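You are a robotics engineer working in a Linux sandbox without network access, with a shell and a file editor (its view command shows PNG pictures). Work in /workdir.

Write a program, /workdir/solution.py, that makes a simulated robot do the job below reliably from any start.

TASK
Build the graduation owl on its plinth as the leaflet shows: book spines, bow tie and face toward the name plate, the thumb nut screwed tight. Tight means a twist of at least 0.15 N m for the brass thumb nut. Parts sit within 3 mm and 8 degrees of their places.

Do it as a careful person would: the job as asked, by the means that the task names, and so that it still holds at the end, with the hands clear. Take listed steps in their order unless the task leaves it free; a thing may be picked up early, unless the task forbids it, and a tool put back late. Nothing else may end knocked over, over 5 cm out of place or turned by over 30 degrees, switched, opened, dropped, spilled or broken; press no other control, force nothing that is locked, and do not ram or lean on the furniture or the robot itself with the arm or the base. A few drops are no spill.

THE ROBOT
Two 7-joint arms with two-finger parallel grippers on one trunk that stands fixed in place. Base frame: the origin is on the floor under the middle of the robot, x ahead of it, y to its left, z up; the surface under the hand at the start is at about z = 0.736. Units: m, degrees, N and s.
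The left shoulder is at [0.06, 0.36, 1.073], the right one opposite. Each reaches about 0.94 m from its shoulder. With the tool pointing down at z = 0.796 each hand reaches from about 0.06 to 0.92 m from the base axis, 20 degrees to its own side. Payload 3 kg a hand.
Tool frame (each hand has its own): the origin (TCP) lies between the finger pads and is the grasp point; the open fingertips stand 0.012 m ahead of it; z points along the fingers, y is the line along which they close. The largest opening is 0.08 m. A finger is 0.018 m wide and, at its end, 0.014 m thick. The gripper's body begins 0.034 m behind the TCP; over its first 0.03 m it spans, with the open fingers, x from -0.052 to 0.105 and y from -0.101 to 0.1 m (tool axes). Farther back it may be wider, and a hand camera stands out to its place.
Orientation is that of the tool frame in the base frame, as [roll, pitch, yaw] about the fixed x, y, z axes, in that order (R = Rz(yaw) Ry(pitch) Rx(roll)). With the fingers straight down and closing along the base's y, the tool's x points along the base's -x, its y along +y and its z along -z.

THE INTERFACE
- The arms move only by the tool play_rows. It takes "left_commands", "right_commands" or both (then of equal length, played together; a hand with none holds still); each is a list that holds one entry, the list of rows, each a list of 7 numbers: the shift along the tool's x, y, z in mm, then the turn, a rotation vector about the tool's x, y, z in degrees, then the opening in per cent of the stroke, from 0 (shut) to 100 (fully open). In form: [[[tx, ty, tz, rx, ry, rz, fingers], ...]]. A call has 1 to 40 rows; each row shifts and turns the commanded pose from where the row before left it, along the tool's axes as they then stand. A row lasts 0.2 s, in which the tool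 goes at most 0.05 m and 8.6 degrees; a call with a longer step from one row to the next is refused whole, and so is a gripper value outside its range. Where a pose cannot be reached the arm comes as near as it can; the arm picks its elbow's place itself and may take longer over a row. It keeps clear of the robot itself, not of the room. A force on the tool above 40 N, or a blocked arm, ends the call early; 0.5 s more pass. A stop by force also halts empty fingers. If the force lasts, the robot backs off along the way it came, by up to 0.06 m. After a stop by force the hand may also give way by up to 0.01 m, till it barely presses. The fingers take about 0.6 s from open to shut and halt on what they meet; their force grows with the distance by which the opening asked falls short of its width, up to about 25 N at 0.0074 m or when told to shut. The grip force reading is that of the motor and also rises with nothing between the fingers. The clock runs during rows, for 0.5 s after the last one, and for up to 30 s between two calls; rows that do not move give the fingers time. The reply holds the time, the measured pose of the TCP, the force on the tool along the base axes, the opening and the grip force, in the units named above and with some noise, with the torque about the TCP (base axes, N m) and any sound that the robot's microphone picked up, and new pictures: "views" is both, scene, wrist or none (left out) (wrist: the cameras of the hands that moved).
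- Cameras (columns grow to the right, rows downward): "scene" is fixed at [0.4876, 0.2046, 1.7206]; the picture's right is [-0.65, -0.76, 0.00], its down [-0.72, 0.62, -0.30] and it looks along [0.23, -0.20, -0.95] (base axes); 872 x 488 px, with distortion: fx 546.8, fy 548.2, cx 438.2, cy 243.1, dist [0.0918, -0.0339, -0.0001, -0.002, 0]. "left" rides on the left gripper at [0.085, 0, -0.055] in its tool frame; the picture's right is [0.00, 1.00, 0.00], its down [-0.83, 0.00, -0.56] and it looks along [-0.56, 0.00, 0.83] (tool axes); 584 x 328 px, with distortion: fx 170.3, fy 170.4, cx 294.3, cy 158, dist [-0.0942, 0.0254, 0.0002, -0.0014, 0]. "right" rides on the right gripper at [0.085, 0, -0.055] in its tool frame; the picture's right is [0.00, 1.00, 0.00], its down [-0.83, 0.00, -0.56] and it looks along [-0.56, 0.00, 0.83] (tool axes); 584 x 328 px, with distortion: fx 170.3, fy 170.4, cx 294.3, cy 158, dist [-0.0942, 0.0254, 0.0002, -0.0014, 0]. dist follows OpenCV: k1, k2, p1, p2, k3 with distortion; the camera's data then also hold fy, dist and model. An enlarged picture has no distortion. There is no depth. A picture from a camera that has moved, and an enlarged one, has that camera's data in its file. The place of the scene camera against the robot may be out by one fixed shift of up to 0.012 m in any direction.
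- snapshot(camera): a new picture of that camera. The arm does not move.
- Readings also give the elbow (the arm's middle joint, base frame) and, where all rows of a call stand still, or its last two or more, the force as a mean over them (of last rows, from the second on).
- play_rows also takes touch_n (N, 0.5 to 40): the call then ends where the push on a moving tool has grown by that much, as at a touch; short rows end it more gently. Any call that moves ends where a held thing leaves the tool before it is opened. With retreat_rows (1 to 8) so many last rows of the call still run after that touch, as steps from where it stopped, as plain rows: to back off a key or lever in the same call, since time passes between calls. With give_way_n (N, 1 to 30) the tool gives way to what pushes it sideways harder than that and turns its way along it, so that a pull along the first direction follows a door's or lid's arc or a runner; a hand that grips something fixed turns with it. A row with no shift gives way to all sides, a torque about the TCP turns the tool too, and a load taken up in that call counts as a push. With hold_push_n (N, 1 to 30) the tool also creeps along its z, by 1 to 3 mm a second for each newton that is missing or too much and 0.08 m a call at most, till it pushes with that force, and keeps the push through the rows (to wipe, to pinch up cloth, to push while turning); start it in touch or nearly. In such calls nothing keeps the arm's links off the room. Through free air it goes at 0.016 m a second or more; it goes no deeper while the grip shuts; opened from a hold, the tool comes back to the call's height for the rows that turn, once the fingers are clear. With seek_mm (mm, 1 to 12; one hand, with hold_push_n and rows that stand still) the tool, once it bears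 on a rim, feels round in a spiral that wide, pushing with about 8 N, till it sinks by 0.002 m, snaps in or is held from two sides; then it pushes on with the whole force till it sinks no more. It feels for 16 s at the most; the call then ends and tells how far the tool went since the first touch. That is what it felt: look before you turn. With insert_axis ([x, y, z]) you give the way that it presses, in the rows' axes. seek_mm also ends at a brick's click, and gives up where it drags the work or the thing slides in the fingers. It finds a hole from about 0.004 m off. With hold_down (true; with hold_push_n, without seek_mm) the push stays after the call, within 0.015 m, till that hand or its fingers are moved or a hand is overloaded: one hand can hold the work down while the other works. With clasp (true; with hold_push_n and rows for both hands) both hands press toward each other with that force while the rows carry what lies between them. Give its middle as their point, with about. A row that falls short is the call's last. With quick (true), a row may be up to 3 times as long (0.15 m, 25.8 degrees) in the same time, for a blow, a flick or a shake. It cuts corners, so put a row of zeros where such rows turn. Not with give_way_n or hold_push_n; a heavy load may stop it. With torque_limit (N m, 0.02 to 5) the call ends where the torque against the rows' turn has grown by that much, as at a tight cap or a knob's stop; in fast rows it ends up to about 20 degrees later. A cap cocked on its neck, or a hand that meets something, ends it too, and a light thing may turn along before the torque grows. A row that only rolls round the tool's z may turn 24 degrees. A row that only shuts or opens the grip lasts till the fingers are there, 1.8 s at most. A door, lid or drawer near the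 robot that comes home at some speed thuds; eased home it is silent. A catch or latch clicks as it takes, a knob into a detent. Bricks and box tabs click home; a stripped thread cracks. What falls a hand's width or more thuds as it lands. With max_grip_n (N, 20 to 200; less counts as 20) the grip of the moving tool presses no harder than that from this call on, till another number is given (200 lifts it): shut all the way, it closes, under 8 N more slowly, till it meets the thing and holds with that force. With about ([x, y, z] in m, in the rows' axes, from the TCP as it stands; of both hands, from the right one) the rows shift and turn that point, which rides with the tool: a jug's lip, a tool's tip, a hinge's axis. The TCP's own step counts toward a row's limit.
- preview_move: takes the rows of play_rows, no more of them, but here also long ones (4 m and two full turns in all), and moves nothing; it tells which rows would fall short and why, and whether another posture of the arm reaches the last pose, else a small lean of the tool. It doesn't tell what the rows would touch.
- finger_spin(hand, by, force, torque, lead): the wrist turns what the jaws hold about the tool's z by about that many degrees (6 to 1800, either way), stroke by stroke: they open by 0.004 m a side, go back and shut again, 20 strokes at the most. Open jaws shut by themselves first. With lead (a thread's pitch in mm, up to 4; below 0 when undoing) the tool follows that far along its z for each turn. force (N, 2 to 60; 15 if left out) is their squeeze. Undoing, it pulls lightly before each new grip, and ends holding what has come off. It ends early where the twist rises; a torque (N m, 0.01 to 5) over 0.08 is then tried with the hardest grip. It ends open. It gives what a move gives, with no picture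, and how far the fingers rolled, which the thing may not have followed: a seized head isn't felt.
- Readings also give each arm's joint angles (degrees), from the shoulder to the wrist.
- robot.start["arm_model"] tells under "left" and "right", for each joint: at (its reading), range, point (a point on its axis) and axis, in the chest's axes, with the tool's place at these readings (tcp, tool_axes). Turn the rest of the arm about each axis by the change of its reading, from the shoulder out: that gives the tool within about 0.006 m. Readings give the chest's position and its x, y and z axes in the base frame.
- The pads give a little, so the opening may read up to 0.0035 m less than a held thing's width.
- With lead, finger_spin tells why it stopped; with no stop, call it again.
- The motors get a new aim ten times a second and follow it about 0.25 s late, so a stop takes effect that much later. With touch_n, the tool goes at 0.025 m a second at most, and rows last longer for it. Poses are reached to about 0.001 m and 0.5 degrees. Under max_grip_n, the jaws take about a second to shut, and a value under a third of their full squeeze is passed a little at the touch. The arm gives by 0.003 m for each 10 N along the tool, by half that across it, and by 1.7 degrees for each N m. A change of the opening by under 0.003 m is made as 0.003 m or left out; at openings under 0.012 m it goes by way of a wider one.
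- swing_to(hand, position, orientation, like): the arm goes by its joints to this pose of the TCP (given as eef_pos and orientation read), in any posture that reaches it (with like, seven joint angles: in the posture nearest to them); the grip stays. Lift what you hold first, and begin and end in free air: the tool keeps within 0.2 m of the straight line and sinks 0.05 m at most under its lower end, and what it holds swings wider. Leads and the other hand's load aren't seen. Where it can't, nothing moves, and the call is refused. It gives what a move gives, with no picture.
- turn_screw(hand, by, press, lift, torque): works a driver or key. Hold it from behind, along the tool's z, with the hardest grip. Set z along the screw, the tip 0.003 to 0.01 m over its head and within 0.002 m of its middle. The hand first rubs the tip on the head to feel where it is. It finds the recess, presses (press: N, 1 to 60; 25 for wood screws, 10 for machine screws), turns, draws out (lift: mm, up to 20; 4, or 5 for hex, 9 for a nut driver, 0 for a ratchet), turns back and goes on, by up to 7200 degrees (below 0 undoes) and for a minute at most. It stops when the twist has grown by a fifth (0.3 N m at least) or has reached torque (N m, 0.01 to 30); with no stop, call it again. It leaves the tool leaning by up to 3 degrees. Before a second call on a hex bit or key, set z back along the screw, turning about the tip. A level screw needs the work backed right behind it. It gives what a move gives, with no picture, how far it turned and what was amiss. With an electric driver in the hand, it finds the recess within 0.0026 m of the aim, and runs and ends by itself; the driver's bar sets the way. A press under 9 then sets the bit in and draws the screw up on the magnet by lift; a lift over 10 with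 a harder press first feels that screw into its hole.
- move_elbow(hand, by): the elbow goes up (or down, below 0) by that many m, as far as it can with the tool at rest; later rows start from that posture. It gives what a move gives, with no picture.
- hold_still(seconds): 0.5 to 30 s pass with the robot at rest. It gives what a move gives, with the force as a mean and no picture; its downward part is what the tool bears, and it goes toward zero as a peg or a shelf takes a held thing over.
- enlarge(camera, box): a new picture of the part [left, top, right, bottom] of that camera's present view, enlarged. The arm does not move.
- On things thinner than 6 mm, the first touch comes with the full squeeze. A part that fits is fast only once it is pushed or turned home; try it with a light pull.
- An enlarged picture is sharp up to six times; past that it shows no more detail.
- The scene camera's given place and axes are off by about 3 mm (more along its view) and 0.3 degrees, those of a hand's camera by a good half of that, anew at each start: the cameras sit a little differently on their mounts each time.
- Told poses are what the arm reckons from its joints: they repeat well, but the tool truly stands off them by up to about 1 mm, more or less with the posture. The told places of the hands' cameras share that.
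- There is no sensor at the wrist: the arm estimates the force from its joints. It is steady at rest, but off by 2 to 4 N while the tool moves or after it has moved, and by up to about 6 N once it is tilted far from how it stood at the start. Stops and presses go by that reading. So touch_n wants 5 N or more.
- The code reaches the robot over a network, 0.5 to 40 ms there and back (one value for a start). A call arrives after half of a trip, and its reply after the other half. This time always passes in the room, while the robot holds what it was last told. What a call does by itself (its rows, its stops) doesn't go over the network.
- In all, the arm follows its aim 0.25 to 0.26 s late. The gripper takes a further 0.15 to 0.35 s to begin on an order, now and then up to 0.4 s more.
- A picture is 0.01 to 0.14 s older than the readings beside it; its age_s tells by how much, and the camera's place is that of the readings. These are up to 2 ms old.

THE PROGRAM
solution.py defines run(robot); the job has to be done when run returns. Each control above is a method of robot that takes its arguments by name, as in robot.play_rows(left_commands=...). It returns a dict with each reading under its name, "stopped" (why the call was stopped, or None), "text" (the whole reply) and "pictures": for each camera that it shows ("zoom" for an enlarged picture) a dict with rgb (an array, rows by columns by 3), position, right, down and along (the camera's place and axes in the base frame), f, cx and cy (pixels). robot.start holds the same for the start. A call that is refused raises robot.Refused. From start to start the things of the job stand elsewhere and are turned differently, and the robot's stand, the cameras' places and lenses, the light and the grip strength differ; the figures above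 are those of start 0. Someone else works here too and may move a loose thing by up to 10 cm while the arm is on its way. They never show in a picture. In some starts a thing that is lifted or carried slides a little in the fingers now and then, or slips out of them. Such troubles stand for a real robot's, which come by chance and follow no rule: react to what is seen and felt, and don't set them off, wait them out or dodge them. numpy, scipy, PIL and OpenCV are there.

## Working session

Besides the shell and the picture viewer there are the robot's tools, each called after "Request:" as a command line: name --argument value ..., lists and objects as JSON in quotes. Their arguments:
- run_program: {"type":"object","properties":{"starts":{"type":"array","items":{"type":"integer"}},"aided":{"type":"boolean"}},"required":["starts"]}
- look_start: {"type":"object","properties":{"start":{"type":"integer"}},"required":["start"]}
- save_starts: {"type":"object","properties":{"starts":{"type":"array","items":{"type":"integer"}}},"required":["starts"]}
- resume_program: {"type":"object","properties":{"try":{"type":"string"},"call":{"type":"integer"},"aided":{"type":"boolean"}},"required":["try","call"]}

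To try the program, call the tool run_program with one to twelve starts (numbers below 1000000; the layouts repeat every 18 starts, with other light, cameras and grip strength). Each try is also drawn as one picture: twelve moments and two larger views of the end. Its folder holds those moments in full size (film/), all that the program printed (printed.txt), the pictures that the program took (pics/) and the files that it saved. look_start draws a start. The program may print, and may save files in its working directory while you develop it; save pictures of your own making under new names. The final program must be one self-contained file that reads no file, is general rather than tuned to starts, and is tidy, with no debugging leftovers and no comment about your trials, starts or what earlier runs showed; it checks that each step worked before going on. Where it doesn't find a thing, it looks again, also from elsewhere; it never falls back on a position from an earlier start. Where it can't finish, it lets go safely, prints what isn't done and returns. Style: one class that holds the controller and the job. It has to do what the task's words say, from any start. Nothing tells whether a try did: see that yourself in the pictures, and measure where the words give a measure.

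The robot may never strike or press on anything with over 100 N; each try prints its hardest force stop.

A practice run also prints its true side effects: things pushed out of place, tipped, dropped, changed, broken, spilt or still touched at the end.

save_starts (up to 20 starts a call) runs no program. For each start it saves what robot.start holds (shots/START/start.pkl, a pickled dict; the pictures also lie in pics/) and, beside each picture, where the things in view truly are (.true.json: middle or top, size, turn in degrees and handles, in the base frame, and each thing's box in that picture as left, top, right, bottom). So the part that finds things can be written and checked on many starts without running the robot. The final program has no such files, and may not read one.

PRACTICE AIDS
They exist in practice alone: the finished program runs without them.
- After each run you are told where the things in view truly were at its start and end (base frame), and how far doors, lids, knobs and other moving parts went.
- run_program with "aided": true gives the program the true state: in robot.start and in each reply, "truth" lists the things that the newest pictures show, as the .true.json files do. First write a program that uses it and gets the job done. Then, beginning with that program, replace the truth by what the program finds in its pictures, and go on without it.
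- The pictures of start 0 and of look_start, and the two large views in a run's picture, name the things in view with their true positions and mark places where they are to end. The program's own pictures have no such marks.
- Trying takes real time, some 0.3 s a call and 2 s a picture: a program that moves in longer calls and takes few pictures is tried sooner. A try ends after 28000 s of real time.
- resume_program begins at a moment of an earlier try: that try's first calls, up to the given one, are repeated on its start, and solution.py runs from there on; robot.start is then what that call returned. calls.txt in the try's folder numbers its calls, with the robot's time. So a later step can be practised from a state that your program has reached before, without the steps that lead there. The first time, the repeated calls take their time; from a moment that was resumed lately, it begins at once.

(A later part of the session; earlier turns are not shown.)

```bash
cd /workdir; sed -n 1,480p src/f_job.py
```

```text
# ---------------------------------------------------------------- the job

STATIONS = [[(0.55, 0.33), (0.68, 0.2), (0.55, -0.28), (0.68, -0.08), (0.55, 0.02)],
            [(0.72, -0.24), (0.52, -0.12), (0.73, 0.07), (0.52, 0.16), (0.72, 0.34), (0.58, 0.48)]]
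POST_MARKS = [box(6, 6, (176, POST)) * MM, box(55, 42, (0, 14)) * MM]  # what to zoom in on
SLOT_MARKS = [box(22, 12, (52.5, 53)) * MM]
HOOK_MARKS = [box(24, (-42, -18), (58.5, 59)) * MM]
STILL = [0.0] * 6
TOUCH = 9  # N
SNUG, TWIST = 0.05, 0.22  # N m: the nut has come down; it is tight, with a margin
PITCH, FLAT = 1, 45  # mm a turn of the thread; degrees from one flat of the nut to the next
PRESS = 8  # mm by which the hand is sent too low, to press with about 16 N
LOOK_AHEAD = {"red book": 4, "wing": 2, "second wing": 1, "collar": 5, "tassel": 2}  # parts to place the plinth for
UNCHECKED = 1.5  # the cost that a grip at a place is taken to have until it has been worked out
AWKWARD = 40  # the cost of a plan above which things are rearranged first


class OwlBuilder:
    """Moves the arms, keeps track of the things and builds the owl. A step that fails raises RuntimeError."""

    def __init__(self, robot):
        self.robot, self.reading, self.troubles = robot, robot.start, (RuntimeError, robot.Refused)
        self.chest = shift(*robot.start["chest position"])
        self.arms = {hand: Record(model=model, shoulder=self.chest[:3, 3] + model["point"][1], aim=self.tool(hand),
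                                  jaws=80, picture=None, mount=None, offset=np.zeros(3), tint=None)
                     for hand, model in robot.start["arm_model"].items() if hand in HANDS}
        self.known = {}  # poses of the things
        self.built = {}  # poses of the mounted parts on the plinth
        self.handled = set()  # things that have been in a hand
        self.suspects = set()  # things that have been looked for anew in this step
        self.tried = Counter()  # how often each grip has been tried in this step
        self.owl = SHAPES["plinth"]  # the plinth and the mounted parts as one shape
        self.tight = False
        self.held = None
        self.table = None
        self.wall = NEAREST_WALL
        self.sites = []  # places where the table is known to be, since things have lain there
        self.clutter = np.zeros((0, 3))
        self.seats = dict(SEATS)

    # ------------------------------------------------------------ moving

    def tool(self, hand):
        pose = shift(*self.reading[hand + "_eef_pos"])
        pose[:3, :3] = Rotation.from_euler("xyz", self.reading[hand + "_orientation"], degrees=True).as_matrix()
        return pose

    def opening(self, hand):
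        return self.reading[hand + "_opening"] / MM

    def effort(self, hand, tools):
        return strain(hand, self.arms[hand].shoulder, tools, self.wall)

    def play(self, hand, rows, **options):
        """Plays rows of shifts and turns, with the opening that the fingers are meant to have."""
        rows = [[float(value) for value in (*row, self.arms[hand].jaws / 0.8)] for row in rows]
        for first in range(0, len(rows), 40):
            self.reading = self.robot.play_rows(**{hand + "_commands": [rows[first:first + 40]]}, **options)
            if self.reading["stopped"]:
                break

    def follow(self, hand, path, pace=45, **options):
        """Moves a hand along poses, by at most pace millimetres a row. Tells whether it got there."""
        arm = self.arms[hand]
        poses = [blend(arm.aim, self.tool(hand), 0.5) if len(path) else arm.aim]
        for goal in path:
            start, (way, angle) = poses[-1], gap(poses[-1], goal)
            count = int(max(way / (pace * MM), angle / 8.4)) + 1
            poses += [blend(start, goal, (k + 1) / count) for k in range(count)]
        steps = [inv(a) @ b for a, b in zip(poses, poses[1:])]
        self.play(hand, [[*step[:3, 3] / MM, *rotvec(step)] for step in steps] + [STILL] * 2, **options)
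        arrived = not self.reading["stopped"] and near(self.tool(hand), poses[-1], 4 * MM, 3)
        arm.aim = poses[-1] if arrived else self.tool(hand)
        if self.held:
            self.note(self.held.name, self.tool(self.held.hand) @ self.held.pose)
            if "left the tool" in str(self.reading["stopped"]) or self.opening(self.held.hand) < 0.5 * self.held.width:
                name, self.held = self.held.name, None
                self.forget(name)
                raise RuntimeError(f"the {name} has slipped out of the hand")
        return arrived

    def reach(self, hand, path, **options):
        if not self.follow(hand, path, **options):
            raise RuntimeError(f"the {hand} hand did not get there ({self.reading['stopped'] or 'out of reach'})")

    def set_jaws(self, hand, opening):
        self.arms[hand].jaws = min(opening, 80)
        for _ in range(3):
            before = self.opening(hand)
            self.follow(hand, [])
            if min(abs(self.opening(hand) - other) for other in (before, self.arms[hand].jaws)) < 1.5:
                return

    def forearm(self, hand, tool):
        """The forearm for a tool pose: as the arm stands if the hand is right over that, else with the elbow up."""
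        arm, way = self.arms[hand], (tool - self.tool(hand))[:3, 3]
        if not near(shift(z=-way[2]) @ tool, self.tool(hand), 0.02, 8):
            return FOREARM, forearm_pose(arm.shoulder, tool)
        _, points, axes = kinematics(arm.model, np.array(self.reading[hand + "_joint angles"]))
        pose, along = shift(*points[4] + way), axes[4] * np.sign(axes[4] @ (points[4] - points[3]))
        pose[:3, :3] = np.transpose([cross(axes[5], along), axes[5], along])
        return FOREARM, self.chest @ pose

    def arm_at(self, hand, tool, opening):
        return [(hand_shape(min(round(opening), 80)), tool), self.forearm(hand, tool)]

    def headroom(self, hand, tools, margin=12 * MM):
        """For each tool pose, the lowest height over it at which the arm and its load are clear."""
        if not self.table:
            return np.full(len(tools), HIGH)
        cloud, load = self.cloud(self.held and self.held.name), [self.held] * bool(self.held)
        jaws = hand_shape(min(round(max(self.opening(hand), self.arms[hand].jaws)), 80))
        return np.array([tool[2, 3] + max(
            0, rise_needed([self.forearm(hand, tool)], cloud, self.table.z, SWAY),
            rise_needed([(jaws, tool)] + [(SHAPES[held.name], tool @ held.pose) for held in load], cloud, self.table.z, margin))
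            for tool in tools])

    def forearm_rise(self, hand, tool, margin):
        """How far over a pose the tool has to stay for the forearm to be clear by a margin."""
        if not self.table:
            return 0
        return max(0, rise_needed([self.forearm(hand, tool)], self.cloud(self.held and self.held.name), self.table.z, margin))

    def toil(self, hand, way):
        """What it costs an arm to follow tool poses from its present posture."""
        miss, spare, elbows = rehearse(self.arms[hand].model, self.reading[hand + "_joint angles"], inv(self.chest) @ way)
        joints = np.array([placed(self.chest, elbows), way[:, :3, 3], way[:, :3, 3] - 0.207 * way[:, :3, 2]])
        crowded = crowding(hand, joints, self.wall).max(0)
        if crowded.max() > max(1.2, crowded[0] + 0.1):
            return np.inf
        return len(way) / 15 + miss.max() / (3 * MM) + max(0, 10 - spare.min()) / 4

    def best_way(self, hand, goal):
        """The easiest of a few ways from where a hand is to a pose, and its cost."""
        options = []
        for way in swings(self.tool(hand), goal):
            bowed = way.copy()
            bowed[:, :2, 3] += (np.sin(np.linspace(0, np.pi, len(way)))[:, None] ** 2
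                                * ((0.62, 0.2 * SIDE[hand]) - way[len(way) // 2, :2, 3]))
            options += [(self.toil(hand, way[::2]), way), (self.toil(hand, bowed[::2]) + 1 + 40 / len(way), bowed)]
            if options[0][0] < 2.5:
                break
        return min(options, key=lambda option: option[0])

    def travel(self, hand, goal):
        """Takes a hand to a pose over all that is in the way; the other hand makes room."""
        if goal is not PARK[hand]:
            self.park(OTHER[hand])
        cost, way = self.best_way(hand, goal)
        if cost > 10:
            self.unwind(hand)
            cost, way = self.best_way(hand, goal)
        if cost > 30:
            raise RuntimeError(f"the {hand} hand has no free way")
        floor = ndimage.maximum_filter1d(self.headroom(hand, way), 5)
        way[:, 2, 3] = np.minimum(np.maximum.accumulate(floor), np.maximum.accumulate(floor[::-1])[::-1])
        pace, doubt = 40 if way[:, 1, 3].max() < self.wall - 0.16 else 20, self.forearm_rise(hand, goal, SWAY)
        self.reach(hand, [way[0], *way[::2], way[-1], shift(z=doubt) @ goal], pace=pace)
        self.raise_elbow(hand)
        if doubt:
            if self.forearm_rise(hand, goal, 0):
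                raise RuntimeError(f"the {hand} forearm has no room")
            self.reach(hand, [goal], pace=15)

    def unwind(self, hand):
        """Lifts a hand and swings its arm back into the posture that it started in."""
        self.follow(hand, [shift(z=HIGH + 0.03 - self.tool(hand)[2, 3]) @ self.tool(hand)])
        if self.tool(hand)[2, 3] > HIGH - 0.04:
            self.reading = self.robot.swing_to(hand=hand, position=[0.56, 0.22 * SIDE[hand], HIGH + 0.03],
                                               orientation=[180, 0, 180], like=self.arms[hand].model["at"])
            self.arms[hand].aim = self.tool(hand)

    def raise_elbow(self, hand):
        """Brings an elbow that has swung far to a side back up, while the wrist is well bent."""
        angles = np.array(self.reading[hand + "_joint angles"])
        points = kinematics(self.arms[hand].model, angles)[1]
        line, elbow = points[4] - points[1], points[3] - points[1]
        if unit(cross(line, elbow)) @ unit(cross(line, Z)) < 0.9 and angles[5] > 35:
            with suppress(self.robot.Refused):
                self.reading = self.robot.move_elbow(hand=hand, by=0.25)
            self.follow(hand, [self.arms[hand].aim])

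    def park(self, hand):
        if not near(self.tool(hand), PARK[hand], 0.02, 10):
            self.travel(hand, PARK[hand])

    # ------------------------------------------------------------ looking

    def things(self, *but):
        return [(SHAPES[name], pose) for name, pose in self.known.items() if name not in but]

    def single_out(self, name):
        """The shape of a loose thing, and all the other things; the plinth takes its parts along."""
        return (self.owl, self.things(name, *self.built)) if name == "plinth" else (SHAPES.get(name), self.things(name))

    def cloud(self, but):
        """The tops of all that is on the table but for one loose thing."""
        return np.vstack([summit(self.single_out(but)[1]), self.clutter])

    def view(self, hand, picture, palette=PALETTE):
        arm, tool = self.arms[hand], self.tool(hand)
        screens = [(fingers_shape(round(self.opening(hand))), tool)]
        return make_view(picture, tool[:3, :3] @ arm.offset, screens, arm.tint, palette)

    def overview(self, hand, sharp=True):
        """All that a hand's camera sees."""
        tiles = [self.robot.enlarge(camera=hand, box=[x, y, x + 220, y + 124])["pictures"]["zoom"]
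                 for y in (0, 112) for x in (0, 182, 364) if sharp]
        return self.view(hand, panorama(self.robot.snapshot(camera=hand)["pictures"][hand], tiles))

    def pixels(self, hand, tool, points):
        """Where points lie in the whole picture of a hand's camera, for a pose of its tool."""
        arm = self.arms[hand]
        rays = placed(inv(tool @ shift(*arm.offset) @ arm.mount), points)
        rays[:, 2] = np.maximum(rays[:, 2], 0.4 * norm(rays, axis=1))
        return lens(arm.picture, rays)

    def zoom(self, hand, points, palette=GLARE):
        """An enlarged view of the surroundings of some points."""
        size = np.array(self.arms[hand].picture["rgb"].shape[1::-1])
        pixels = np.clip(self.pixels(hand, self.tool(hand), points), 0, size)
        extent = size * np.clip(((np.ptp(pixels, axis=0) * 1.1 + 16) / size).max(), 0.17, 1)
        corner = np.clip((pixels.min(0) + pixels.max(0) - extent) / 2, 0, size - extent)
        frame = [int(value) for value in (*corner, *(corner + extent))]
        picture = self.robot.enlarge(camera=hand, box=frame)["pictures"]["zoom"]
        return self.view(hand, dict(picture, rgb=unclipped(picture["rgb"])), palette)

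    def close_up(self, hand, name, palette=GLARE):
        return self.zoom(hand, placed(self.known[name], SHAPES[name].corners), palette)

    def calibrate(self, hand):
        """Learns how a camera sits on its hand from where it sees the fingertips."""
        arm = self.arms[hand]
        self.set_jaws(hand, 24)
        arm.picture, tool = self.robot.snapshot(camera=hand)["pictures"][hand], self.tool(hand)
        camera = np.eye(4)
        camera[:3] = np.transpose([arm.picture[key] for key in ("right", "down", "along", "position")])
        arm.mount, arm.tint = inv(tool) @ camera, make_view(panorama(arm.picture)).tint
        pads = pad_shape(self.opening(hand))
        view = self.zoom(hand, placed(tool, pads.corners))
        view.screens = []
        seen, share = max((fit(pads, tool @ at(0, y, z), [view], (3, 3, 3, 0.01, 0.01, 0.01), reach=3 * MM)
                           for y in (-2, 0, 2) for z in (-2, 0, 2)), key=lambda pair: pair[1])
        if share > 0.2:
            arm.offset = -(inv(tool) @ seen)[:3, 3]
        self.set_jaws(hand, 80)

    def note(self, name, pose):
        """Keeps a measured pose; the mounted parts go with the plinth."""
        self.known[name] = pose
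        if name in self.built:
            self.built[name] = inv(self.known["plinth"]) @ pose
        elif name == "plinth":
            self.known.update({part: pose @ seat for part, seat in self.built.items()})

    def forget(self, name):
        for lost in [name, *(self.built if name == "plinth" else ())]:
            self.known.pop(lost, None)

    def note_resting(self, name, pose):
        """Keeps a pose measured from close by. An untouched book corrects the height of the table and of all on it."""
        rise = pose[2, 3] - self.table.z
        if "book" in name and name not in self.handled and abs(rise) < 12 * MM:
            for other, place in list(self.known.items()):
                if abs(placed(place, SHAPES[other].corners)[:, 2].min() - self.table.z) < 0.1 * MM:
                    self.note(other, shift(z=rise) @ place)
            self.table.z += rise
        self.note(name, settle(name, pose, self.table.z))

    def survey(self, *wanted):
        """Looks over the table till the wanted things are found, from more places if need be."""
        views = []
        for stations in STATIONS:
            for x, y in stations:
                hand = self.held.hand if self.held else "left" if y > 0.05 else "right"
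                if np.isfinite(self.effort(hand, shift(x, y, HIGH) @ DOWN)):
                    self.arms[hand].jaws = 0 if self.held else 80
                    self.travel(hand, shift(x, y, HIGH) @ DOWN)
                    if self.arms[hand].picture is None:
                        self.calibrate(hand)
                    views.append(self.overview(hand))
                    views[-1].screens += [(SHAPES[self.held.name], self.known[self.held.name])] if self.held else []
            height, rough = (self.table.z, False) if self.table else (table_height(views), True)
            if height is None:
                continue
            self.table = map_table(views, height)
            doubtful = self.identify(views)
            self.note_room(doubtful)
            for name in [name for name in self.known if "book" in name and rough][:1] + doubtful:
                self.examine(name)
            if all(name in self.known for name in ("plinth", *wanted)):
                return
        if "plinth" not in self.known:
            raise RuntimeError("the plinth is not to be seen")

    def identify(self, views):
        """Finds the things in views of the table. Gives those that want a closer look."""
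        doubtful = []
        for name in set(self.known) - {"leaflet", self.held and self.held.name, *self.built}:
            (form, others), pose = self.single_out(name), self.known[name]
            closest = best_views(views, pose[:3, 3])
            if norm(closest[0].position - pose[:3, 3]) < 0.48:
                quality, pose = grade(form, pose, closest, others, (3, 3, 0.01, 0.01, 0.01, 5))
                self.note(name, pose)
                if quality < FOUND:
                    self.forget(name)
        for name in SHAPES:
            if name not in self.known and name not in self.built:
                quality, pose = self.find(name, views)
                if quality > FAINT:
                    form, others = self.single_out(name)
                    pose, lead = facing(name, form, pose, views, others) if name in LOOK_ALIKE else (pose, np.inf)
                    self.note(name, settle(name, pose, self.table.z))
                    doubtful += [name] * bool(name != "leaflet" and (quality < 0.95 or lead < 200))
        return doubtful

    def find(self, name, views):
        """The best candidate for a thing and its grade."""
        if name == "leaflet":
            return find_leaflet(views, self.table)
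        (form, others), found, guesses = self.single_out(name), [(-1, None)], []
        if name == "tassel" and "stand" in self.known:
            guesses += [self.known["stand"] @ PEG @ turn(Z, yaw) for yaw in range(0, 360, 10)]
        if name in self.handled and name in SEATS and "plinth" in self.known:
            step = 10 if name == "tassel" else 180 if "wing" in name else 90
            guesses += [self.known["plinth"] @ turn(Z, yaw) @ OWL[name] @ at(z=4 * (name == "nut"))
                        for yaw in range(0, SYMMETRY.get(name, 360), step)]
        if guesses:
            found.append(locate(name, guesses, best_views(views, guesses[-1][:3, 3], 5), others, 3 * MM))
        for rests, handicap in ((RESTS[name][:1], 0), (RESTS[name][1:], 0.1)):
            if rests and max(quality for quality, _ in found) < (SURE if name in self.handled else FOUND + 0.05):
                quality, pose = search(name, form, views, self.table, self.known, rests)
                found.append((quality - handicap, pose))
        return max(found, key=lambda pair: pair[0])

    def note_room(self, doubtful):
        """Takes what covers the table and is none of the known things for a low obstacle, higher
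        in its middle, and the room for free to a little beyond the things that are sure."""
        unknown = self.table.covered & (widen(relief(self.things()), 15 * MM) == 0)
        unknown = ndimage.binary_opening(unknown, np.ones((9, 9)))
        heights = np.where(ndimage.distance_transform_edt(unknown) * CELL > 28 * MM, 50, 32)
        self.clutter = np.dstack([GRID, self.table.z + heights * MM])[unknown][::3]
        for form, pose in self.things("leaflet", *doubtful):
            if pose[2, 3] < self.table.z + 0.05:
                self.wall = max(self.wall, placed(pose, form.corners)[:, 1].max() + 0.23)
                self.sites.append(pose[:2, 3])

    def hidden(self, hand, tool, points, *but):
        """The share of some points that a hand's camera would not see from a pose of its tool."""
        arm = self.arms[hand]
        things = [(fingers_shape(round(self.opening(hand))), tool), *self.things(*but, self.held and self.held.name)]
        if self.held:
            things.append((SHAPES[self.held.name], tool @ self.held.pose))
        eye, pixels = (tool @ arm.mount)[:3, 3], self.pixels(hand, tool, points)
        outside = ((pixels < 10) | (pixels > np.array(arm.picture["rgb"].shape[1::-1]) - 10)).any(1)
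        return (outside | (cast(things, eye, points - eye)[0] < 0.99)).mean()

    def look_at(self, name, bearing, dip=45):
        """A close view of a thing, as nearly as can be from a bearing in its own axes or the opposite one."""
        form, pose = SHAPES[name], self.known[name]
        points, middle = placed(pose, form.corners), placed(pose, form.middle[None])[0]
        wanted, options = (level(pose) @ turn(Z, bearing))[:3, 1], []
        for hand in [self.held.hand] if self.held else HANDS:
            arm = self.arms[hand]
            back = shift(*-placed(arm.mount, np.array([(0, -0.2, 1)]) * (0.12 + 1.3 * form.radius))[0])
            tools = np.array([shift(*middle) @ turn(Z, yaw) @ DOWN @ turn(Y, dip - 67) @ back for yaw in range(0, 360, 15)])
            tools = tools[np.isfinite(self.effort(hand, tools))]
            for tool, height in zip(tools, self.headroom(hand, tools, 20 * MM)):
                rise = height - tool[2, 3]
                tool = shift(z=rise) @ tool
                options.append((self.effort(hand, tool) + 4 * abs(tool[:3, 1] @ wanted) + 30 * rise
                                + 10 * self.hidden(hand, tool, points, name, *self.built)
                                + 3 * gap(tool, arm.aim)[0] + gap(tool, arm.aim)[1] / 100, hand, tool))
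        cost, hand, tool = min(options, key=lambda option: option[0], default=(np.inf, None, None))
        if not np.isfinite(cost):
            return []
        self.travel(hand, tool)
        return [self.close_up(hand, name, PALETTE)]

    def examine(self, name):
        """Measures a thing from two sides, and forgets it if it is not there."""
        views = self.look_at(name, 30) + self.look_at(name, -30)
        if not views:
            return
        (form, others), pose = self.single_out(name), self.known[name]
        guesses = [pose @ turn(Z, yaw) for yaw in (-20, 0, 20)]
        if "wing" in name or name == "collar":
            guesses += turned_about(name, placed(pose, form.solids[0].corners).mean(0)[:2], self.table.z, RESTS[name])
        quality, pose = locate(name, guesses, views, others, 6 * MM, form)
        if quality < FOUND:
            self.forget(name)
        else:
            self.note_resting(name, pose)

    def measure(self, name, views, slack=(4, 4, 1, 0.5, 0.5, 10), turns=(0,)):
        """Measures a thing near its known place."""
        form, others = SHAPES[name], self.things(name)
        starts = [self.known[name] @ turn(Z, yaw) for yaw in turns]
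        quality, pose = max((grade(form, start, views, others, slack) for start in starts), key=lambda pair: pair[0])
        if quality < SURE:
            start = sweep(form, starts, views, 10 * MM, others)[0][1]
            quality, pose = max((quality, pose), grade(form, start, views, others, slack), key=lambda pair: pair[0])
        if quality < FOUND:
            raise RuntimeError(f"the {name} is not where it was")
        self.note(name, pose)

    def check_surroundings(self, hand, point):
        """Makes sure that the loose things round a point have not been moved."""
        view = self.overview(hand, sharp=False)
        for name in set(self.known) - {"leaflet", *self.built, *self.suspects}:
            (form, others), pose = self.single_out(name), self.known[name]
            score, area = colour_score(form, pose, view, box(1, 1, 0)[::2] * 2 * MM, others)
            if norm(pose[:3, 3] - point) < 0.22 and area > form.radius ** 2 / 3 and score.max() < -0.3 * area:
                if grade(form, pose, [self.close_up(hand, name)], others, (3, 3, 1, 1, 1, 5))[0] < FOUND / 2:
                    self.suspects.add(name)
                    raise RuntimeError(f"the {name} is not where it was")

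    def screened(self, hand, tool, name, pose):
        """The share of a thing at a pose that other things hide from a hand's camera."""
        eye, skin = (tool @ self.arms[hand].mount)[:3, 3], SHAPES[name].skin
        return (cast(self.single_out(name)[1], eye, placed(pose, skin[::len(skin) // 150]) - eye)[0] < 0.95).mean()

    def check_grasp(self):
        """Measures the thing in the hand. Tells whether it has stayed put since the last look."""
        held = self.held
        form, tool, others = SHAPES[held.name], self.tool(held.hand), self.things(held.name)
        if self.screened(held.hand, tool, held.name, tool @ held.pose) > 0.4:
            return True
        views = [self.close_up(held.hand, held.name)]

        def attempt(start, slack):
            quality, pose = grade(form, tool @ start, views, others, slack, 3 * MM, tool)
            return quality, inv(tool) @ pose

        quality, pose = attempt(held.prior, (1, 1, 1, 1.5, 3, 2))
        if quality < held.quality - 0.15 or not near(pose, held.prior, 1.5 * MM, 3):
            sinks = [shift(*-tool[2, :3] * depth * MM) for depth in (0, 4, 8)]
            starts = [pose] + [sink @ turn(Y, angle) @ held.prior for sink in sinks for angle in (-24, -12, 0, 12, 24)]
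            loose, slid = max((attempt(start, (4, 1, 4, 4, 12, 4)) for start in starts), key=lambda pair: pair[0])
            if loose > max(quality, FOUND - 0.1) + 0.1:
                quality, pose, held.prior = loose, slid, slid
        held.quality = quality
        if quality < FAINT:
            raise RuntimeError(f"the {held.name} has turned in the hand")
        tip, degrees = (at(TAB, 0, 30), 6) if "wing" in held.name else (np.eye(4), 2.5)
        steady, held.pose = near(pose @ tip, held.pose @ tip, 1.2 * MM, degrees), pose
        self.note(held.name, tool @ pose)
        return steady

    def sight(self, over, name, marks):
        """Measures a thing from two places beside a pose of the loaded hand, with the same turn of
        the hand, and then takes the hand there. Each of the marks is a set of points to zoom in on."""
        hand, views, rays = self.held.hand, [], []
        tool, spot = over @ inv(self.held.pose), placed(self.known[name], marks[0])
        tools = np.array([shift(*move * MM) @ tool for move in lathe([(35, 15), (60, 15), (85, 25), (60, 50)], 12)])
        tools[:, 2, 3] = self.headroom(hand, tools)
        eyes = (tools @ self.arms[hand].mount)[:, :3, 3] - spot.mean(0)
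        costs = (self.effort(hand, tools) + 20 * norm(eyes, axis=1)
                 + [15 * self.hidden(hand, option, spot, name) for option in tools])
        for _ in range(2):
            best = np.argmin(costs + sum(12 * np.maximum(0.7 - norm(unit(eyes) - ray, axis=1), 0) for ray in rays))
            rays.append(unit(eyes[best]))
            self.travel(hand, tools[best])
            for mark in marks:
                views.append(self.zoom(hand, placed(self.known[name], mark)))
                views[-1].screens.append((SHAPES[self.held.name], self.known[self.held.name]))
        self.measure(name, views, (3, 3, 2, 0.2, 0.2, 4))
        self.check_grasp()
        return views

    # ------------------------------------------------------------ planning

    def elbow_room(self, hand, tool, width, cloud):
        """What it costs to have the hand at a pose among other things, and how wide it may open there."""
        for cost, extra, margin in ((0, 14, 7), (2, 11, 4), (5, 8, 1.5)):
            if rise_needed(self.arm_at(hand, tool, width + extra), cloud, self.table.z - margin * MM, margin * MM) <= 0:
                return cost, width + extra
        return np.inf, width + extra
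```

```bash
cd /workdir; sed -n 480,981p src/f_job.py
```

```text
        return np.inf, width + extra

    def fall(self, hand, tool, width, cloud):
        """How far above a pose the hand has to stop and let go, to keep clear."""
        return max(0, rise_needed([(PALM, tool)], cloud, self.table.z, 3 * MM), *(
            rise_needed(self.arm_at(hand, tool, opening), cloud, self.table.z, MM) for opening in (width, width + 12)))

    def contortion(self, hand, tool):
        """What it costs an arm to come down to a tool pose from its first posture; 0 if no joint nears its end."""
        model, over, best = self.arms[hand].model, at(z=100) @ tool, np.inf
        for way in swings(self.chest @ kinematics(model, np.array(model["at"]))[0], over):
            miss, spare, _ = rehearse(model, model["at"], inv(self.chest) @ [*way[::2], blend(over, tool, 0.5), tool])
            best = min(best, max(0, miss[-3:].max() / MM - 2) + max(0, 4 - spare[-3:, 3:].min()))
            if not best:
                break
        return best

    def free_spots(self, name, count):
        """Well spread, handy places on the bare table with room for a thing."""
        own = widen(relief([(SHAPES[name], self.known[name])]), 8 * MM) > 0
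        taken = relief(self.single_out(name)[1]) > 0
        room = ndimage.distance_transform_edt((self.table.bare | own & (not self.held)) & ~taken) * CELL
        merit = np.minimum(room, 0.09) - 0.25 * abs(GRID[..., 0] - 0.66) - 0.08 * abs(GRID[..., 1])
        merit -= norm(GRID - np.clip(GRID, np.min(self.sites, 0), np.max(self.sites, 0)), axis=-1)
        merit[room < norm(np.ptp(SHAPES[name].corners, axis=0)[:2]) / 2 + 12 * MM] = -np.inf
        spots = []
        while len(spots) < count and np.isfinite(merit.max()):
            spots.append(GRID[np.unravel_index(merit.argmax(), merit.shape)])
            merit[norm(GRID - spots[-1], axis=-1) < 0.08] = -np.inf
        return spots

    def stops(self, name):
        """Places where a part may be put down to be gripped anew, and what each costs."""
        if "wing" in name:
            prices = [9, 3, 2]  # on its tip, tab up, tab down
            hooks = [self.known["stand"] @ at(0, -30, 58) @ hook for hook in HOOKS if "stand" in self.known]
        else:
            prices, hooks = [0], []
        places = [(hook, 1) for hook in hooks] + [
            (place, price) for spot in self.free_spots(name, 5) for rest, price in zip(RESTS[name], prices)
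            for place in turned_about(name, spot, self.table.z, [rest])[::2]]
        return [place for place, _ in places], [price for _, price in places]

    def rate(self, grips, places):
        """For each place of a thing, each hand and each grip: the arm's effort there and on its way up."""
        places, poses = np.reshape(places, (-1, 4, 4)), np.array([grip.pose for grip in grips])
        lowest = np.transpose([(placed(grip.pose, hand_shape(min(80, round(grip.width + 8))).corners)
                                @ places[:, 2, :3].T).min(0) + places[:, 2, 3] for grip in grips])
        place, grip = np.nonzero(lowest > self.table.z)
        tools, costs = places[place] @ poses[grip], np.full((len(places), 2, len(grips)), np.inf)
        lifted = tools.copy()
        lifted[:, 2, 3] = self.table.z + (POST + 40) * MM
        for side, hand in enumerate(HANDS):
            costs[place, side, grip] = np.maximum(self.effort(hand, tools), self.effort(hand, lifted))
        return costs.reshape(len(places), 2 * len(grips))

    def plan(self, name, goals, grips=None):
        """The cheapest way to bring a thing to one of some poses: its cost and its first move.
        What hinders a grip at a place is worked out only once it lies on the cheapest route."""
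        held, cloud = self.held, self.cloud(name)
        grips = list(grips or GRIPS[name]) + ([Record(pose=inv(held.pose), width=held.width, cost=0)] if held else [])
        options = [(hand, grip) for hand in HANDS for grip in grips]
        gripping = np.array([grip.cost + 3 * self.tried[hand, id(grip)] for hand, grip in options], float)
        places, checked = [self.known[name], *goals], set()
        costs = self.rate(grips, places) + UNCHECKED
        if held:
            costs[0] = [0 if hand == held.hand and grip is grips[-1] else np.inf for hand, grip in options]
            gripping[len(grips) - 1::len(grips)] = np.inf
            checked.add((0, costs[0].argmin()))
        ends, direct = 1 + len(goals), True
        while True:
            cost, route = cheapest_route(costs[0] + (0 if held else gripping), costs[ends:], costs[1:ends], gripping)
            if direct and cost > REGRIP + 3 * UNCHECKED:
                stops, prices = self.stops(name)
                costs = np.vstack([costs, self.rate(grips, stops) + np.reshape(prices, (-1, 1)) / 2 + UNCHECKED])
                places, direct = places + stops, False
                continue
            if not np.isfinite(cost):
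                return Record(cost=cost)
            visits = [0] + [ends + stop for _, stop in route[:-1]] + [1 + route[-1][1]]
            fresh = {(place, option) for k, (option, _) in enumerate(route) for place in visits[k:k + 2]} - checked
            if not fresh:
                hand, grip = options[route[0][0]]
                return Record(cost=cost, hand=hand, grip=grip, goal=places[visits[1]], last=len(route) == 1)
            for place, option in fresh:
                hand, grip = options[option]
                fits = held and grip is grips[-1] or slips_over(self.single_out(name)[0], places[place], grip)
                final = place < ends and places[place] is not places[0]
                costs[place, option] += (self.hindrance(name, places[place], hand, grip, cloud, final) - UNCHECKED
                                         if fits else np.inf)
            checked |= fresh

    def hindrance(self, name, place, hand, grip, cloud, final):
        """What the things around and the ends of the joints add to the cost of a grip on a thing at a place."""
        tool = place @ grip.pose
        if final and name == "nut" and tool[2, 2] > -0.997:
            return np.inf
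        if final and "wing" in name and not self.held:  # it turns a little as it is gripped: keep well off the post
            cloud = np.vstack([cloud, placed(self.known["plinth"], lathe([(10, 176), (8, POST + 6)]) * MM)])
        cost = (self.fall(hand, tool, grip.width, cloud) / FALLS.get(name, 3) / MM if final
                else self.elbow_room(hand, tool, grip.width, cloud)[0])
        if cost < 50:
            cost += 20 * max(0, self.screened(hand, at(z=20) @ tool, name, at(z=20) @ place) - 0.1 - 0.3 * final * ("wing" not in name))
            cost += self.contortion(hand, tool) if self.effort(hand, tool) > 0.7 else 0
        return cost

    # ------------------------------------------------------------ handling

    def approach(self, name, hand, grip):
        """Looks at a thing and puts the open fingers round it, unless it is too far from where it was taken to be."""
        planned, views = self.known[name], []
        self.arms[hand].jaws = min(80, self.elbow_room(hand, planned @ grip.pose, grip.width, self.cloud(name))[1])
        self.travel(hand, at(z=100) @ planned @ grip.pose)
        self.check_surroundings(hand, planned[:3, 3])
        slack = (4, 4, 2, 4, 4, 10) if "wing" in name or planned[2, 2] < 0.999 else (4, 4, 2, 0.5, 0.5, 10)
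        views.append(self.close_up(hand, name))
        self.measure(name, views, slack, (-10, 0, 10))
        if not near(self.known[name], planned, 7 * MM, 15):
            return False
        self.travel(hand, at(z=45) @ self.known[name] @ grip.pose)
        views.append(self.close_up(hand, name))
        self.measure(name, views, slack, (-6, 0, 6))
        if grade(SHAPES[name], self.known[name], views[1:], self.things(name), (1, 1, 1, 1, 1, 2))[0] < FAINT:
            raise RuntimeError(f"the {name} has just been moved")
        self.note_resting(name, self.known[name])
        self.tried[hand, id(grip)] += 1
        if np.isinf(self.elbow_room(hand, at(z=1) @ self.known[name] @ grip.pose, grip.width, self.cloud(name))[0]):
            return False
        self.reach(hand, [at(z=height) @ self.known[name] @ grip.pose for height in (30, 0)], touch_n=TOUCH)
        return True

    def pick(self, name, hand, grip):
        """Grips a thing and lifts it."""
        if not self.approach(name, hand, grip):
            return
        pose = self.known[name]
        self.set_jaws(hand, 0)
        if abs(self.opening(hand) + 1 - grip.width) > 5:
            raise RuntimeError(f"the fingers did not close on the {name} as they should")
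        prior = inv(self.tool(hand)) @ pose
        self.held = Record(name=name, hand=hand, width=grip.width, prior=prior, pose=prior, quality=SURE)
        self.handled.add(name)
        self.table.bare |= widen(relief([(SHAPES[name], pose)], self.table.z + 5 * MM), 5 * MM) > 0
        self.reach(hand, [at(z=20) @ pose @ grip.pose], pace=8)
        self.check_grasp()

    def lower(self, goal, height, touch=TOUCH):
        """Brings the held thing gently to a height in millimetres over a pose, or till it touches.
        Gives the height that it got to."""
        self.follow(self.held.hand, [at(z=height) @ goal @ inv(self.held.pose)], touch_n=touch)
        return (self.known[self.held.name][2, 3] - goal[2, 3]) / MM

    def hover(self, goal, height):
        """Holds the thing in the hand exactly over a pose."""
        self.travel(self.held.hand, at(z=height + 6) @ goal @ inv(self.held.pose))
        for _ in range(4):
            steady = self.check_grasp()
            self.reach(self.held.hand, [at(z=height) @ goal @ inv(self.held.pose)], pace=5)
            if steady:
                return

    def release(self):
        """Opens the fingers and lifts the hand off the thing."""
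        held, self.held = self.held, None
        self.set_jaws(held.hand, held.width + 11)
        self.reach(held.hand, [at(z=45) @ self.tool(held.hand)], pace=15)

    def put_down(self, goal):
        """Sets the held thing on the table, or a wing in the stand."""
        name = self.held.name
        if placed(goal, SHAPES[name].corners)[:, 2].min() > self.table.z + 8 * MM:
            return self.insert("stand", inv(self.known["stand"]) @ goal, HOOK_MARKS, 14, 8)
        self.hover(goal, 8)
        if self.lower(goal, 0) > 4:
            raise RuntimeError(f"something is in the way of the {name}")
        self.release()
        self.note(name, goal)

    def insert(self, base, seat, marks, entry, depth):
        """Lowers the held part to its seat on another thing. It meets that thing at a height entry
        over the seat, and has found its way in once it is lower by depth; both in millimetres."""
        held = self.held
        for _ in range(4):
            self.sight(at(z=entry + 5) @ self.known[base] @ seat, base, marks)
            goal = self.known[base] @ seat
            self.hover(goal, entry + 4)
            stop = self.fall(held.hand, goal @ inv(held.pose), held.width, self.cloud(held.name)) / MM
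            if stop > min(entry - depth / 2, 70):
                raise RuntimeError(f"the hand has no room to set the {held.name} down")
            inside = max(entry - depth, stop)
            if self.lower(goal, inside) < inside + 2 and self.check_grasp():
                if self.lower(goal, stop) > stop + 10:  # it binds till it has turned a little in the fingers
                    self.lower(goal, stop, 2 * TOUCH)
                self.release()
                self.known[held.name] = goal
                return
            self.reach(held.hand, [at(z=entry + 12) @ goal @ inv(held.pose)], pace=10)
        raise RuntimeError(f"the {held.name} does not go onto the {base}")

    def screw_on(self, seat):
        """Sets the held nut on the end of the thread and screws it down."""
        self.sight(at(z=14) @ self.known["plinth"] @ seat, "plinth", POST_MARKS)
        goal = self.known["plinth"] @ seat
        self.hover(goal, 12)
        self.lower(goal, 6, 5)
        hand, self.held, self.known["nut"] = self.held.hand, None, goal
        self.tighten(hand)

    def tighten(self, hand):
        """Screws the nut between the fingers down till there have been three signs that it is tight:
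        it bears the twist asked for, or it takes the owl along although that is pressed to the table."""
        self.spin_down(hand)
        signs = 0
        for _ in range(12):
            signs += int(self.nip_up(hand) > TWIST) + int(self.follow_owl(hand) > FLAT / 3)
            self.tight = signs >= 3
            if self.tight:
                return self.reach(hand, [at(z=35) @ self.tool(hand)], pace=15)
        raise RuntimeError("the nut does not get tight")

    def spin_down(self, hand):
        """Spins the nut till its twist rises twice running or the owl turns along."""
        arm, stops = self.arms[hand], 0
        for _ in range(12):
            self.reading = self.robot.finger_spin(hand=hand, by=40 if stops else 450, force=15, torque=SNUG, lead=PITCH)
            arm.aim, arm.jaws = self.tool(hand), 36
            stops = (stops + 1) * ("twist" in self.reading["text"])
            if self.follow_owl(hand) > 30 or stops == 2:
                return
            over = self.known["nut"][:3, 3] + 16.5 * MM * Z
            self.follow(hand, [shift(*(over - arm.aim[:3, 3])) @ level(arm.aim @ DOWN) @ DOWN])
        raise RuntimeError("the nut does not come down the thread")

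    def nip_up(self, hand):
        """Turns the nut on by one flat while the fingertips, on both sides of the tassel's cord, press the
        owl to the table. They lean, so that their ridges cannot catch under the nut. Gives the twist felt."""
        arm, middle = self.arms[hand], self.known["tassel"] @ at(z=14)
        strokes = [[middle @ turn(Z, yaw + side * FLAT / 2) @ DOWN @ turn(Y, lean) for side in (1, -1)]
                   for yaw in (0, 180) for lean in (20, -20)]
        start = min(strokes, key=lambda ends: sum(min(self.effort(hand, end), 9) + self.best_way(hand, end)[0]
                                                  for end in ends))[0]
        sink, screw = np.kron(np.eye(2), -start[2, :3])
        self.travel(hand, at(z=25) @ start)
        self.reach(hand, [at(z=6) @ start], touch_n=TOUCH)
        self.follow(hand, [start], pace=4)
        self.play(hand, [PRESS / 2 * sink] * 2)
        arm.jaws = 0
        self.play(hand, [STILL] * 3 + [FLAT / 6 * screw] * 6)
        arm.jaws, loaded = 36, self.reading[hand + "_wrist_torque"][2]
        self.play(hand, [STILL] * 4)
        twist = loaded - self.reading[hand + "_wrist_torque"][2]
        self.play(hand, [-4 * screw, STILL, -2 * PRESS * sink])  # rubs the board back on its play
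        arm.aim = self.tool(hand)
        return twist

    def follow_owl(self, hand):
        """Measures the owl anew under a hand that works on its nut. Gives the degrees that it has turned."""
        before, nut = self.known["plinth"], [(SHAPES["nut"], self.known["nut"])]
        views = [self.overview(hand, sharp=False), self.close_up(hand, "mortarboard")]
        guesses = [before @ turn(Z, yaw) for yaw in range(0, 360, 5)]
        guess = max(guesses, key=lambda pose: agreement(self.owl, pose, views, nut, 50)[0])
        self.note("plinth", level(fit(self.owl, guess, views, (4, 4, 0.1, 0.1, 0.1, 5), nut, 6 * MM)[0]))
        self.known["nut"] = self.known["plinth"] @ OWL["nut"]
        return gap(before, self.known["plinth"])[1]

    def mount(self, goal):
        """Puts the held part in its place on the owl and checks it there."""
        name, hand, seat = self.held.name, self.held.hand, inv(self.known["plinth"]) @ goal
        if "wing" in name:
            self.insert("body", inv(OWL["body"]) @ seat, SLOT_MARKS, 14, 8)
        elif name == "nut":
            self.screw_on(seat)
        else:
            self.insert("plinth", seat, POST_MARKS, POST - seat[2, 3] / MM, 27)
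        self.measure(name, [self.close_up(hand, name)], (1, 1, 3, 3, 3, 5))
        if not self.accept(name):
            raise RuntimeError(f"the {name} does not sit in its place")

    def accept(self, name):
        """Counts a part as mounted if it was last seen in its place."""
        middle = shift(*SHAPES[name].middle * ("wing" in name))
        place = inv(self.known["plinth"]) @ self.known[name] @ middle
        for seat in self.seats[name]:
            if near(place, seat @ middle, 3.5 * MM, PLAY.get(name, 7)) and (self.tight or name != "nut"):
                self.built[name] = seat
                self.note("plinth", self.known["plinth"])
                self.owl = owl_shape(self.built)
                return True
        return False

    def set_aside(self):
        """Lays the held thing on a free spot, turned so that it comes to lie well."""
        held, cloud = self.held, self.cloud(self.held.name)
        spots = [shift(*spot, self.table.z) @ turn(Z, yaw) for spot in self.free_spots(held.name, 8)
                 for yaw in range(0, 360, 30)]
        tools, costs = landings(held.name, held.pose)
        tools = np.reshape(spots, (-1, 1, 4, 4)) @ tools
        costs = costs + self.effort(held.hand, tools) + np.linspace(0, 3, len(spots))[:, None]
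        for tool in tools[np.isfinite(costs)][np.argsort(costs[np.isfinite(costs)])]:
            if self.elbow_room(held.hand, tool, held.width, cloud)[0] < 3 and not self.contortion(held.hand, tool):
                self.travel(held.hand, at(z=30) @ tool)
                self.lower(tool @ held.pose, 0, 6)
                self.release()
                return self.forget(held.name)
        raise RuntimeError(f"there is no room to lay the {held.name} down")

    def recover(self):
        """Gets the hands clear after a failed step."""
        for hand in HANDS:
            if not self.held and not self.arms[hand].jaws:
                self.set_jaws(hand, self.opening(hand) + 10)
            if self.tool(hand)[2, 3] < HIGH - 0.06:
                self.follow(hand, [at(z=50) @ self.tool(hand)], pace=15)
        if self.held and self.held.quality < FAINT:
            self.set_aside()

    # ------------------------------------------------------------ the steps

    def bring(self, name, goals, limit=np.inf):
        """Gets a thing into a hand that can take it to one of the poses that goals() gives, by way of other
        places if it has to be gripped anew. Gives that pose, or None where the way costs more than a limit."""
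        for _ in range(14):
            if name not in self.known:
                raise RuntimeError(f"the {name} is not to be seen")
            move = self.plan(name, goals())
            if self.held and np.isinf(move.cost):
                self.set_aside()
            elif not self.held and move.cost >= limit:
                return None
            elif not self.held:
                self.pick(name, move.hand, move.grip)
            elif move.last:
                return move.goal
            else:
                self.put_down(move.goal)
                limit -= REGRIP
        raise RuntimeError(f"the {name} could not be gripped well")

    def places(self, name):
        return [self.known["plinth"] @ seat for seat in self.seats[name]]

    def add(self, name):
        """Mounts a part; where that is awkward, other things are moved first."""
        if self.held and self.held.name != name:
            self.set_aside()
        if name in self.known and not self.held:
            if name == "nut" and near(self.known[name], self.places(name)[0], 12 * MM, 180):
                move = self.plan(name, [self.known[name]], seating_grips(name))
                if np.isfinite(move.cost) and self.approach(name, move.hand, move.grip):
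                    self.tighten(move.hand)
            if self.accept(name):
                return
        limit = AWKWARD
        for _ in range(8):
            goal = self.bring(name, lambda: self.places(name), limit)
            if goal is not None:
                return self.mount(goal)
            up = self.known[name][2]
            if np.isinf(limit) or max(up[2], up[0] * ("wing" in name)) < 0.85:
                self.fish_out(name)
            elif not (self.clear_way(name) or self.bring_in_reach(name, "nut")):
                limit = np.inf
        raise RuntimeError(f"no grip takes the {name} to its place")

    def shift_to(self, name, goals):
        """Puts a thing at one of some poses on the table, if it can."""
        goal = self.bring(name, lambda: goals) if goals else None
        if goal is not None:
            self.put_down(goal)
        return goal is not None

    def loose(self, but):
        return [name for name in SEATS if name in self.known and name not in (but, *self.built)]

    def plan_unhindered(self, name):
        """The plan for mounting a part if the other loose parts were not there."""
        others = {part: self.known.pop(part) for part in self.loose(name)}
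        move = self.plan(name, self.places(name))
        self.known.update(others)
        return move

    def clear_way(self, name):
        """Moves a loose part that keeps the hand from a good grip on another. Tells whether it did."""
        move = self.plan_unhindered(name)
        for part in self.loose(name) if move.cost < AWKWARD else ():
            arm = [piece for pose in (self.known[name], move.goal)
                   for piece in self.arm_at(move.hand, pose @ move.grip.pose, move.grip.width + 14)]
            skin = placed(self.known[part], SHAPES[part].skin)
            if rise_needed(arm, skin, 0, 7 * MM) > 0 and self.move_away(part, self.known[name]):
                return True
        return False

    def move_away(self, name, pose):
        return self.shift_to(name, [place for place in self.stops(name)[0] if gap(place, pose)[0] > 0.15])

    def fish_out(self, name):
        """Picks up anyhow a part that has tipped over or is hemmed in, and lays it down better.
        Where no grip is free, a neighbour is moved away first."""
        pose = self.known[name]
        move = self.plan(name, [pose], list(makeshift_grips(name, pose, self.table.z)))
        if np.isfinite(move.cost):
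            self.pick(name, move.hand, move.grip)
            return self.held and self.set_aside()
        others = self.loose(name) + ["plinth"] * ("tassel" not in self.built)
        if not any(self.move_away(other, pose) for other in sorted(others, key=lambda n: gap(self.known[n], pose)[0])[:2]):
            raise RuntimeError(f"no grip is free on the {name}")

    def outlook(self, place, names, limit=np.inf):
        """What it would cost, up to a limit, to mount some parts in turn with the plinth at a place."""
        known, built, total = dict(self.known), dict(self.built), 0
        for name in names:
            if total < limit:
                self.note("plinth", place)
                cost = self.plan(name, self.places(name)).cost
                if cost > AWKWARD:  # it helps if only loose parts are in the way, or if it can at least be fetched
                    cost = min(cost, AWKWARD + self.plan_unhindered(name).cost,
                               2 * AWKWARD + self.plan(name, [self.known[name]]).cost)
                total += min(cost, 3 * AWKWARD)
                self.built[name] = self.seats[name][0]
        self.known, self.built = known, built
        return total

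    def bring_in_reach(self, *names):
        """Turns or moves the plinth by its post if that makes some parts much easier to mount. Tells whether it did."""
        if "tassel" in self.built:
            return False
        here, cloud = self.known["plinth"], self.cloud("plinth")
        names = [name for name in names if name in self.known and name not in self.built]
        spots = [here[:2, 3] - (back, 0) for back in (0, 0.02, 0.04)] + self.free_spots("plinth", 8)
        places = np.array([here] + [place for spot in spots for place in turned_about("plinth", spot, self.table.z, [np.eye(4)])
                                    if rise_needed([(SHAPES["plinth"], place)], cloud, 0, 8 * MM) <= 0])
        moving = np.array([0] + [10 + 30 * gap(place, here)[0] + gap(place, here)[1] / 60
                                 + 4 * (rise_needed([(SHAPES["plinth"], place)], cloud, 0, 30 * MM) > 0) for place in places[1:]])
        hopes, costs = moving.copy(), np.full(len(places), np.inf)
        for name in names:
            grips = seating_grips(name)
            ends = self.rate(grips, places @ self.seats[name][0]) + [grip.cost for grip in grips] * 2
            hopes += np.minimum((ends + np.minimum(self.rate(grips, self.known[name]), 8)).min(1), 100)
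        best, doubts = 0, np.zeros(len(places))
        for _ in range(11):
            cost = moving[best] + self.plan("plinth", [places[best]]).cost if best else 0
            costs[best] = cost + self.outlook(places[best], names, costs.min() - cost)
            doubts += min(costs[best] - hopes[best], 100) * (0.2 * near(places, places[best], 0.09, 360)
                                                             + 0.8 * near(places, places[best], 0.05, 40))
            untried = np.flatnonzero(np.isinf(costs) & (hopes + 6 < costs.min()))
            if not len(untried):
                break
            best = untried[np.argmin((hopes + doubts)[untried])]
        return bool(costs.argmin()) and self.shift_to("plinth", [places[costs.argmin()]])

    def pair_wings(self, *wings):
        """Settles which wing goes to which side, and first."""
        if not all(wing in self.known for wing in wings):
            raise RuntimeError("a wing is not to be seen")
        costs = np.minimum([[self.plan(wing, [self.known["plinth"] @ seat]).cost for seat in SEATS[wing]]
                            for wing in wings], 100)
        sides = (0, 1) if np.trace(costs) <= np.trace(costs[::-1]) else (1, 0)
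        order = np.argsort(costs[(0, 1), sides])
        self.known.update(zip(wings, [self.known[wings[k]] for k in order]))
        self.seats.update(zip(wings, [[SEATS["wing"][sides[k]]] for k in order]))

    def persist(self, step, *names):
        """Tries a step on some parts several times, with a new look at everything in between."""
        self.suspects.clear()
        self.tried.clear()
        for attempt in range(12):
            try:
                if attempt:
                    self.recover()
                    self.survey(*names)
                return step(*names)
            except self.troubles as trouble:
                print(f"Trouble: {trouble}.")
        raise RuntimeError("a step failed too often")

    def withdraw(self):
        """Lays down what is still in a hand and takes both hands away."""
        with suppress(*self.troubles):
            self.recover()
            if self.held:
                self.set_aside()
        for hand in HANDS:
            with suppress(*self.troubles):
                self.park(hand)

    def build(self):
        parts = list(SEATS)
        with suppress(*self.troubles):
            self.persist(self.survey, *parts)
            for number, name in enumerate(parts):
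                if name == "wing":
                    self.persist(self.pair_wings, "wing", "second wing")
                if name in LOOK_AHEAD:
                    self.persist(self.bring_in_reach, *parts[number:number + LOOK_AHEAD[name]])
                self.persist(self.add, name)
        self.withdraw()
        missing = [name for name in parts if name not in self.built]
        print(f"Not done: {', '.join(missing)}." if missing else "The owl is built and its nut is tight.")


def run(robot):
    OwlBuilder(robot).build()
```

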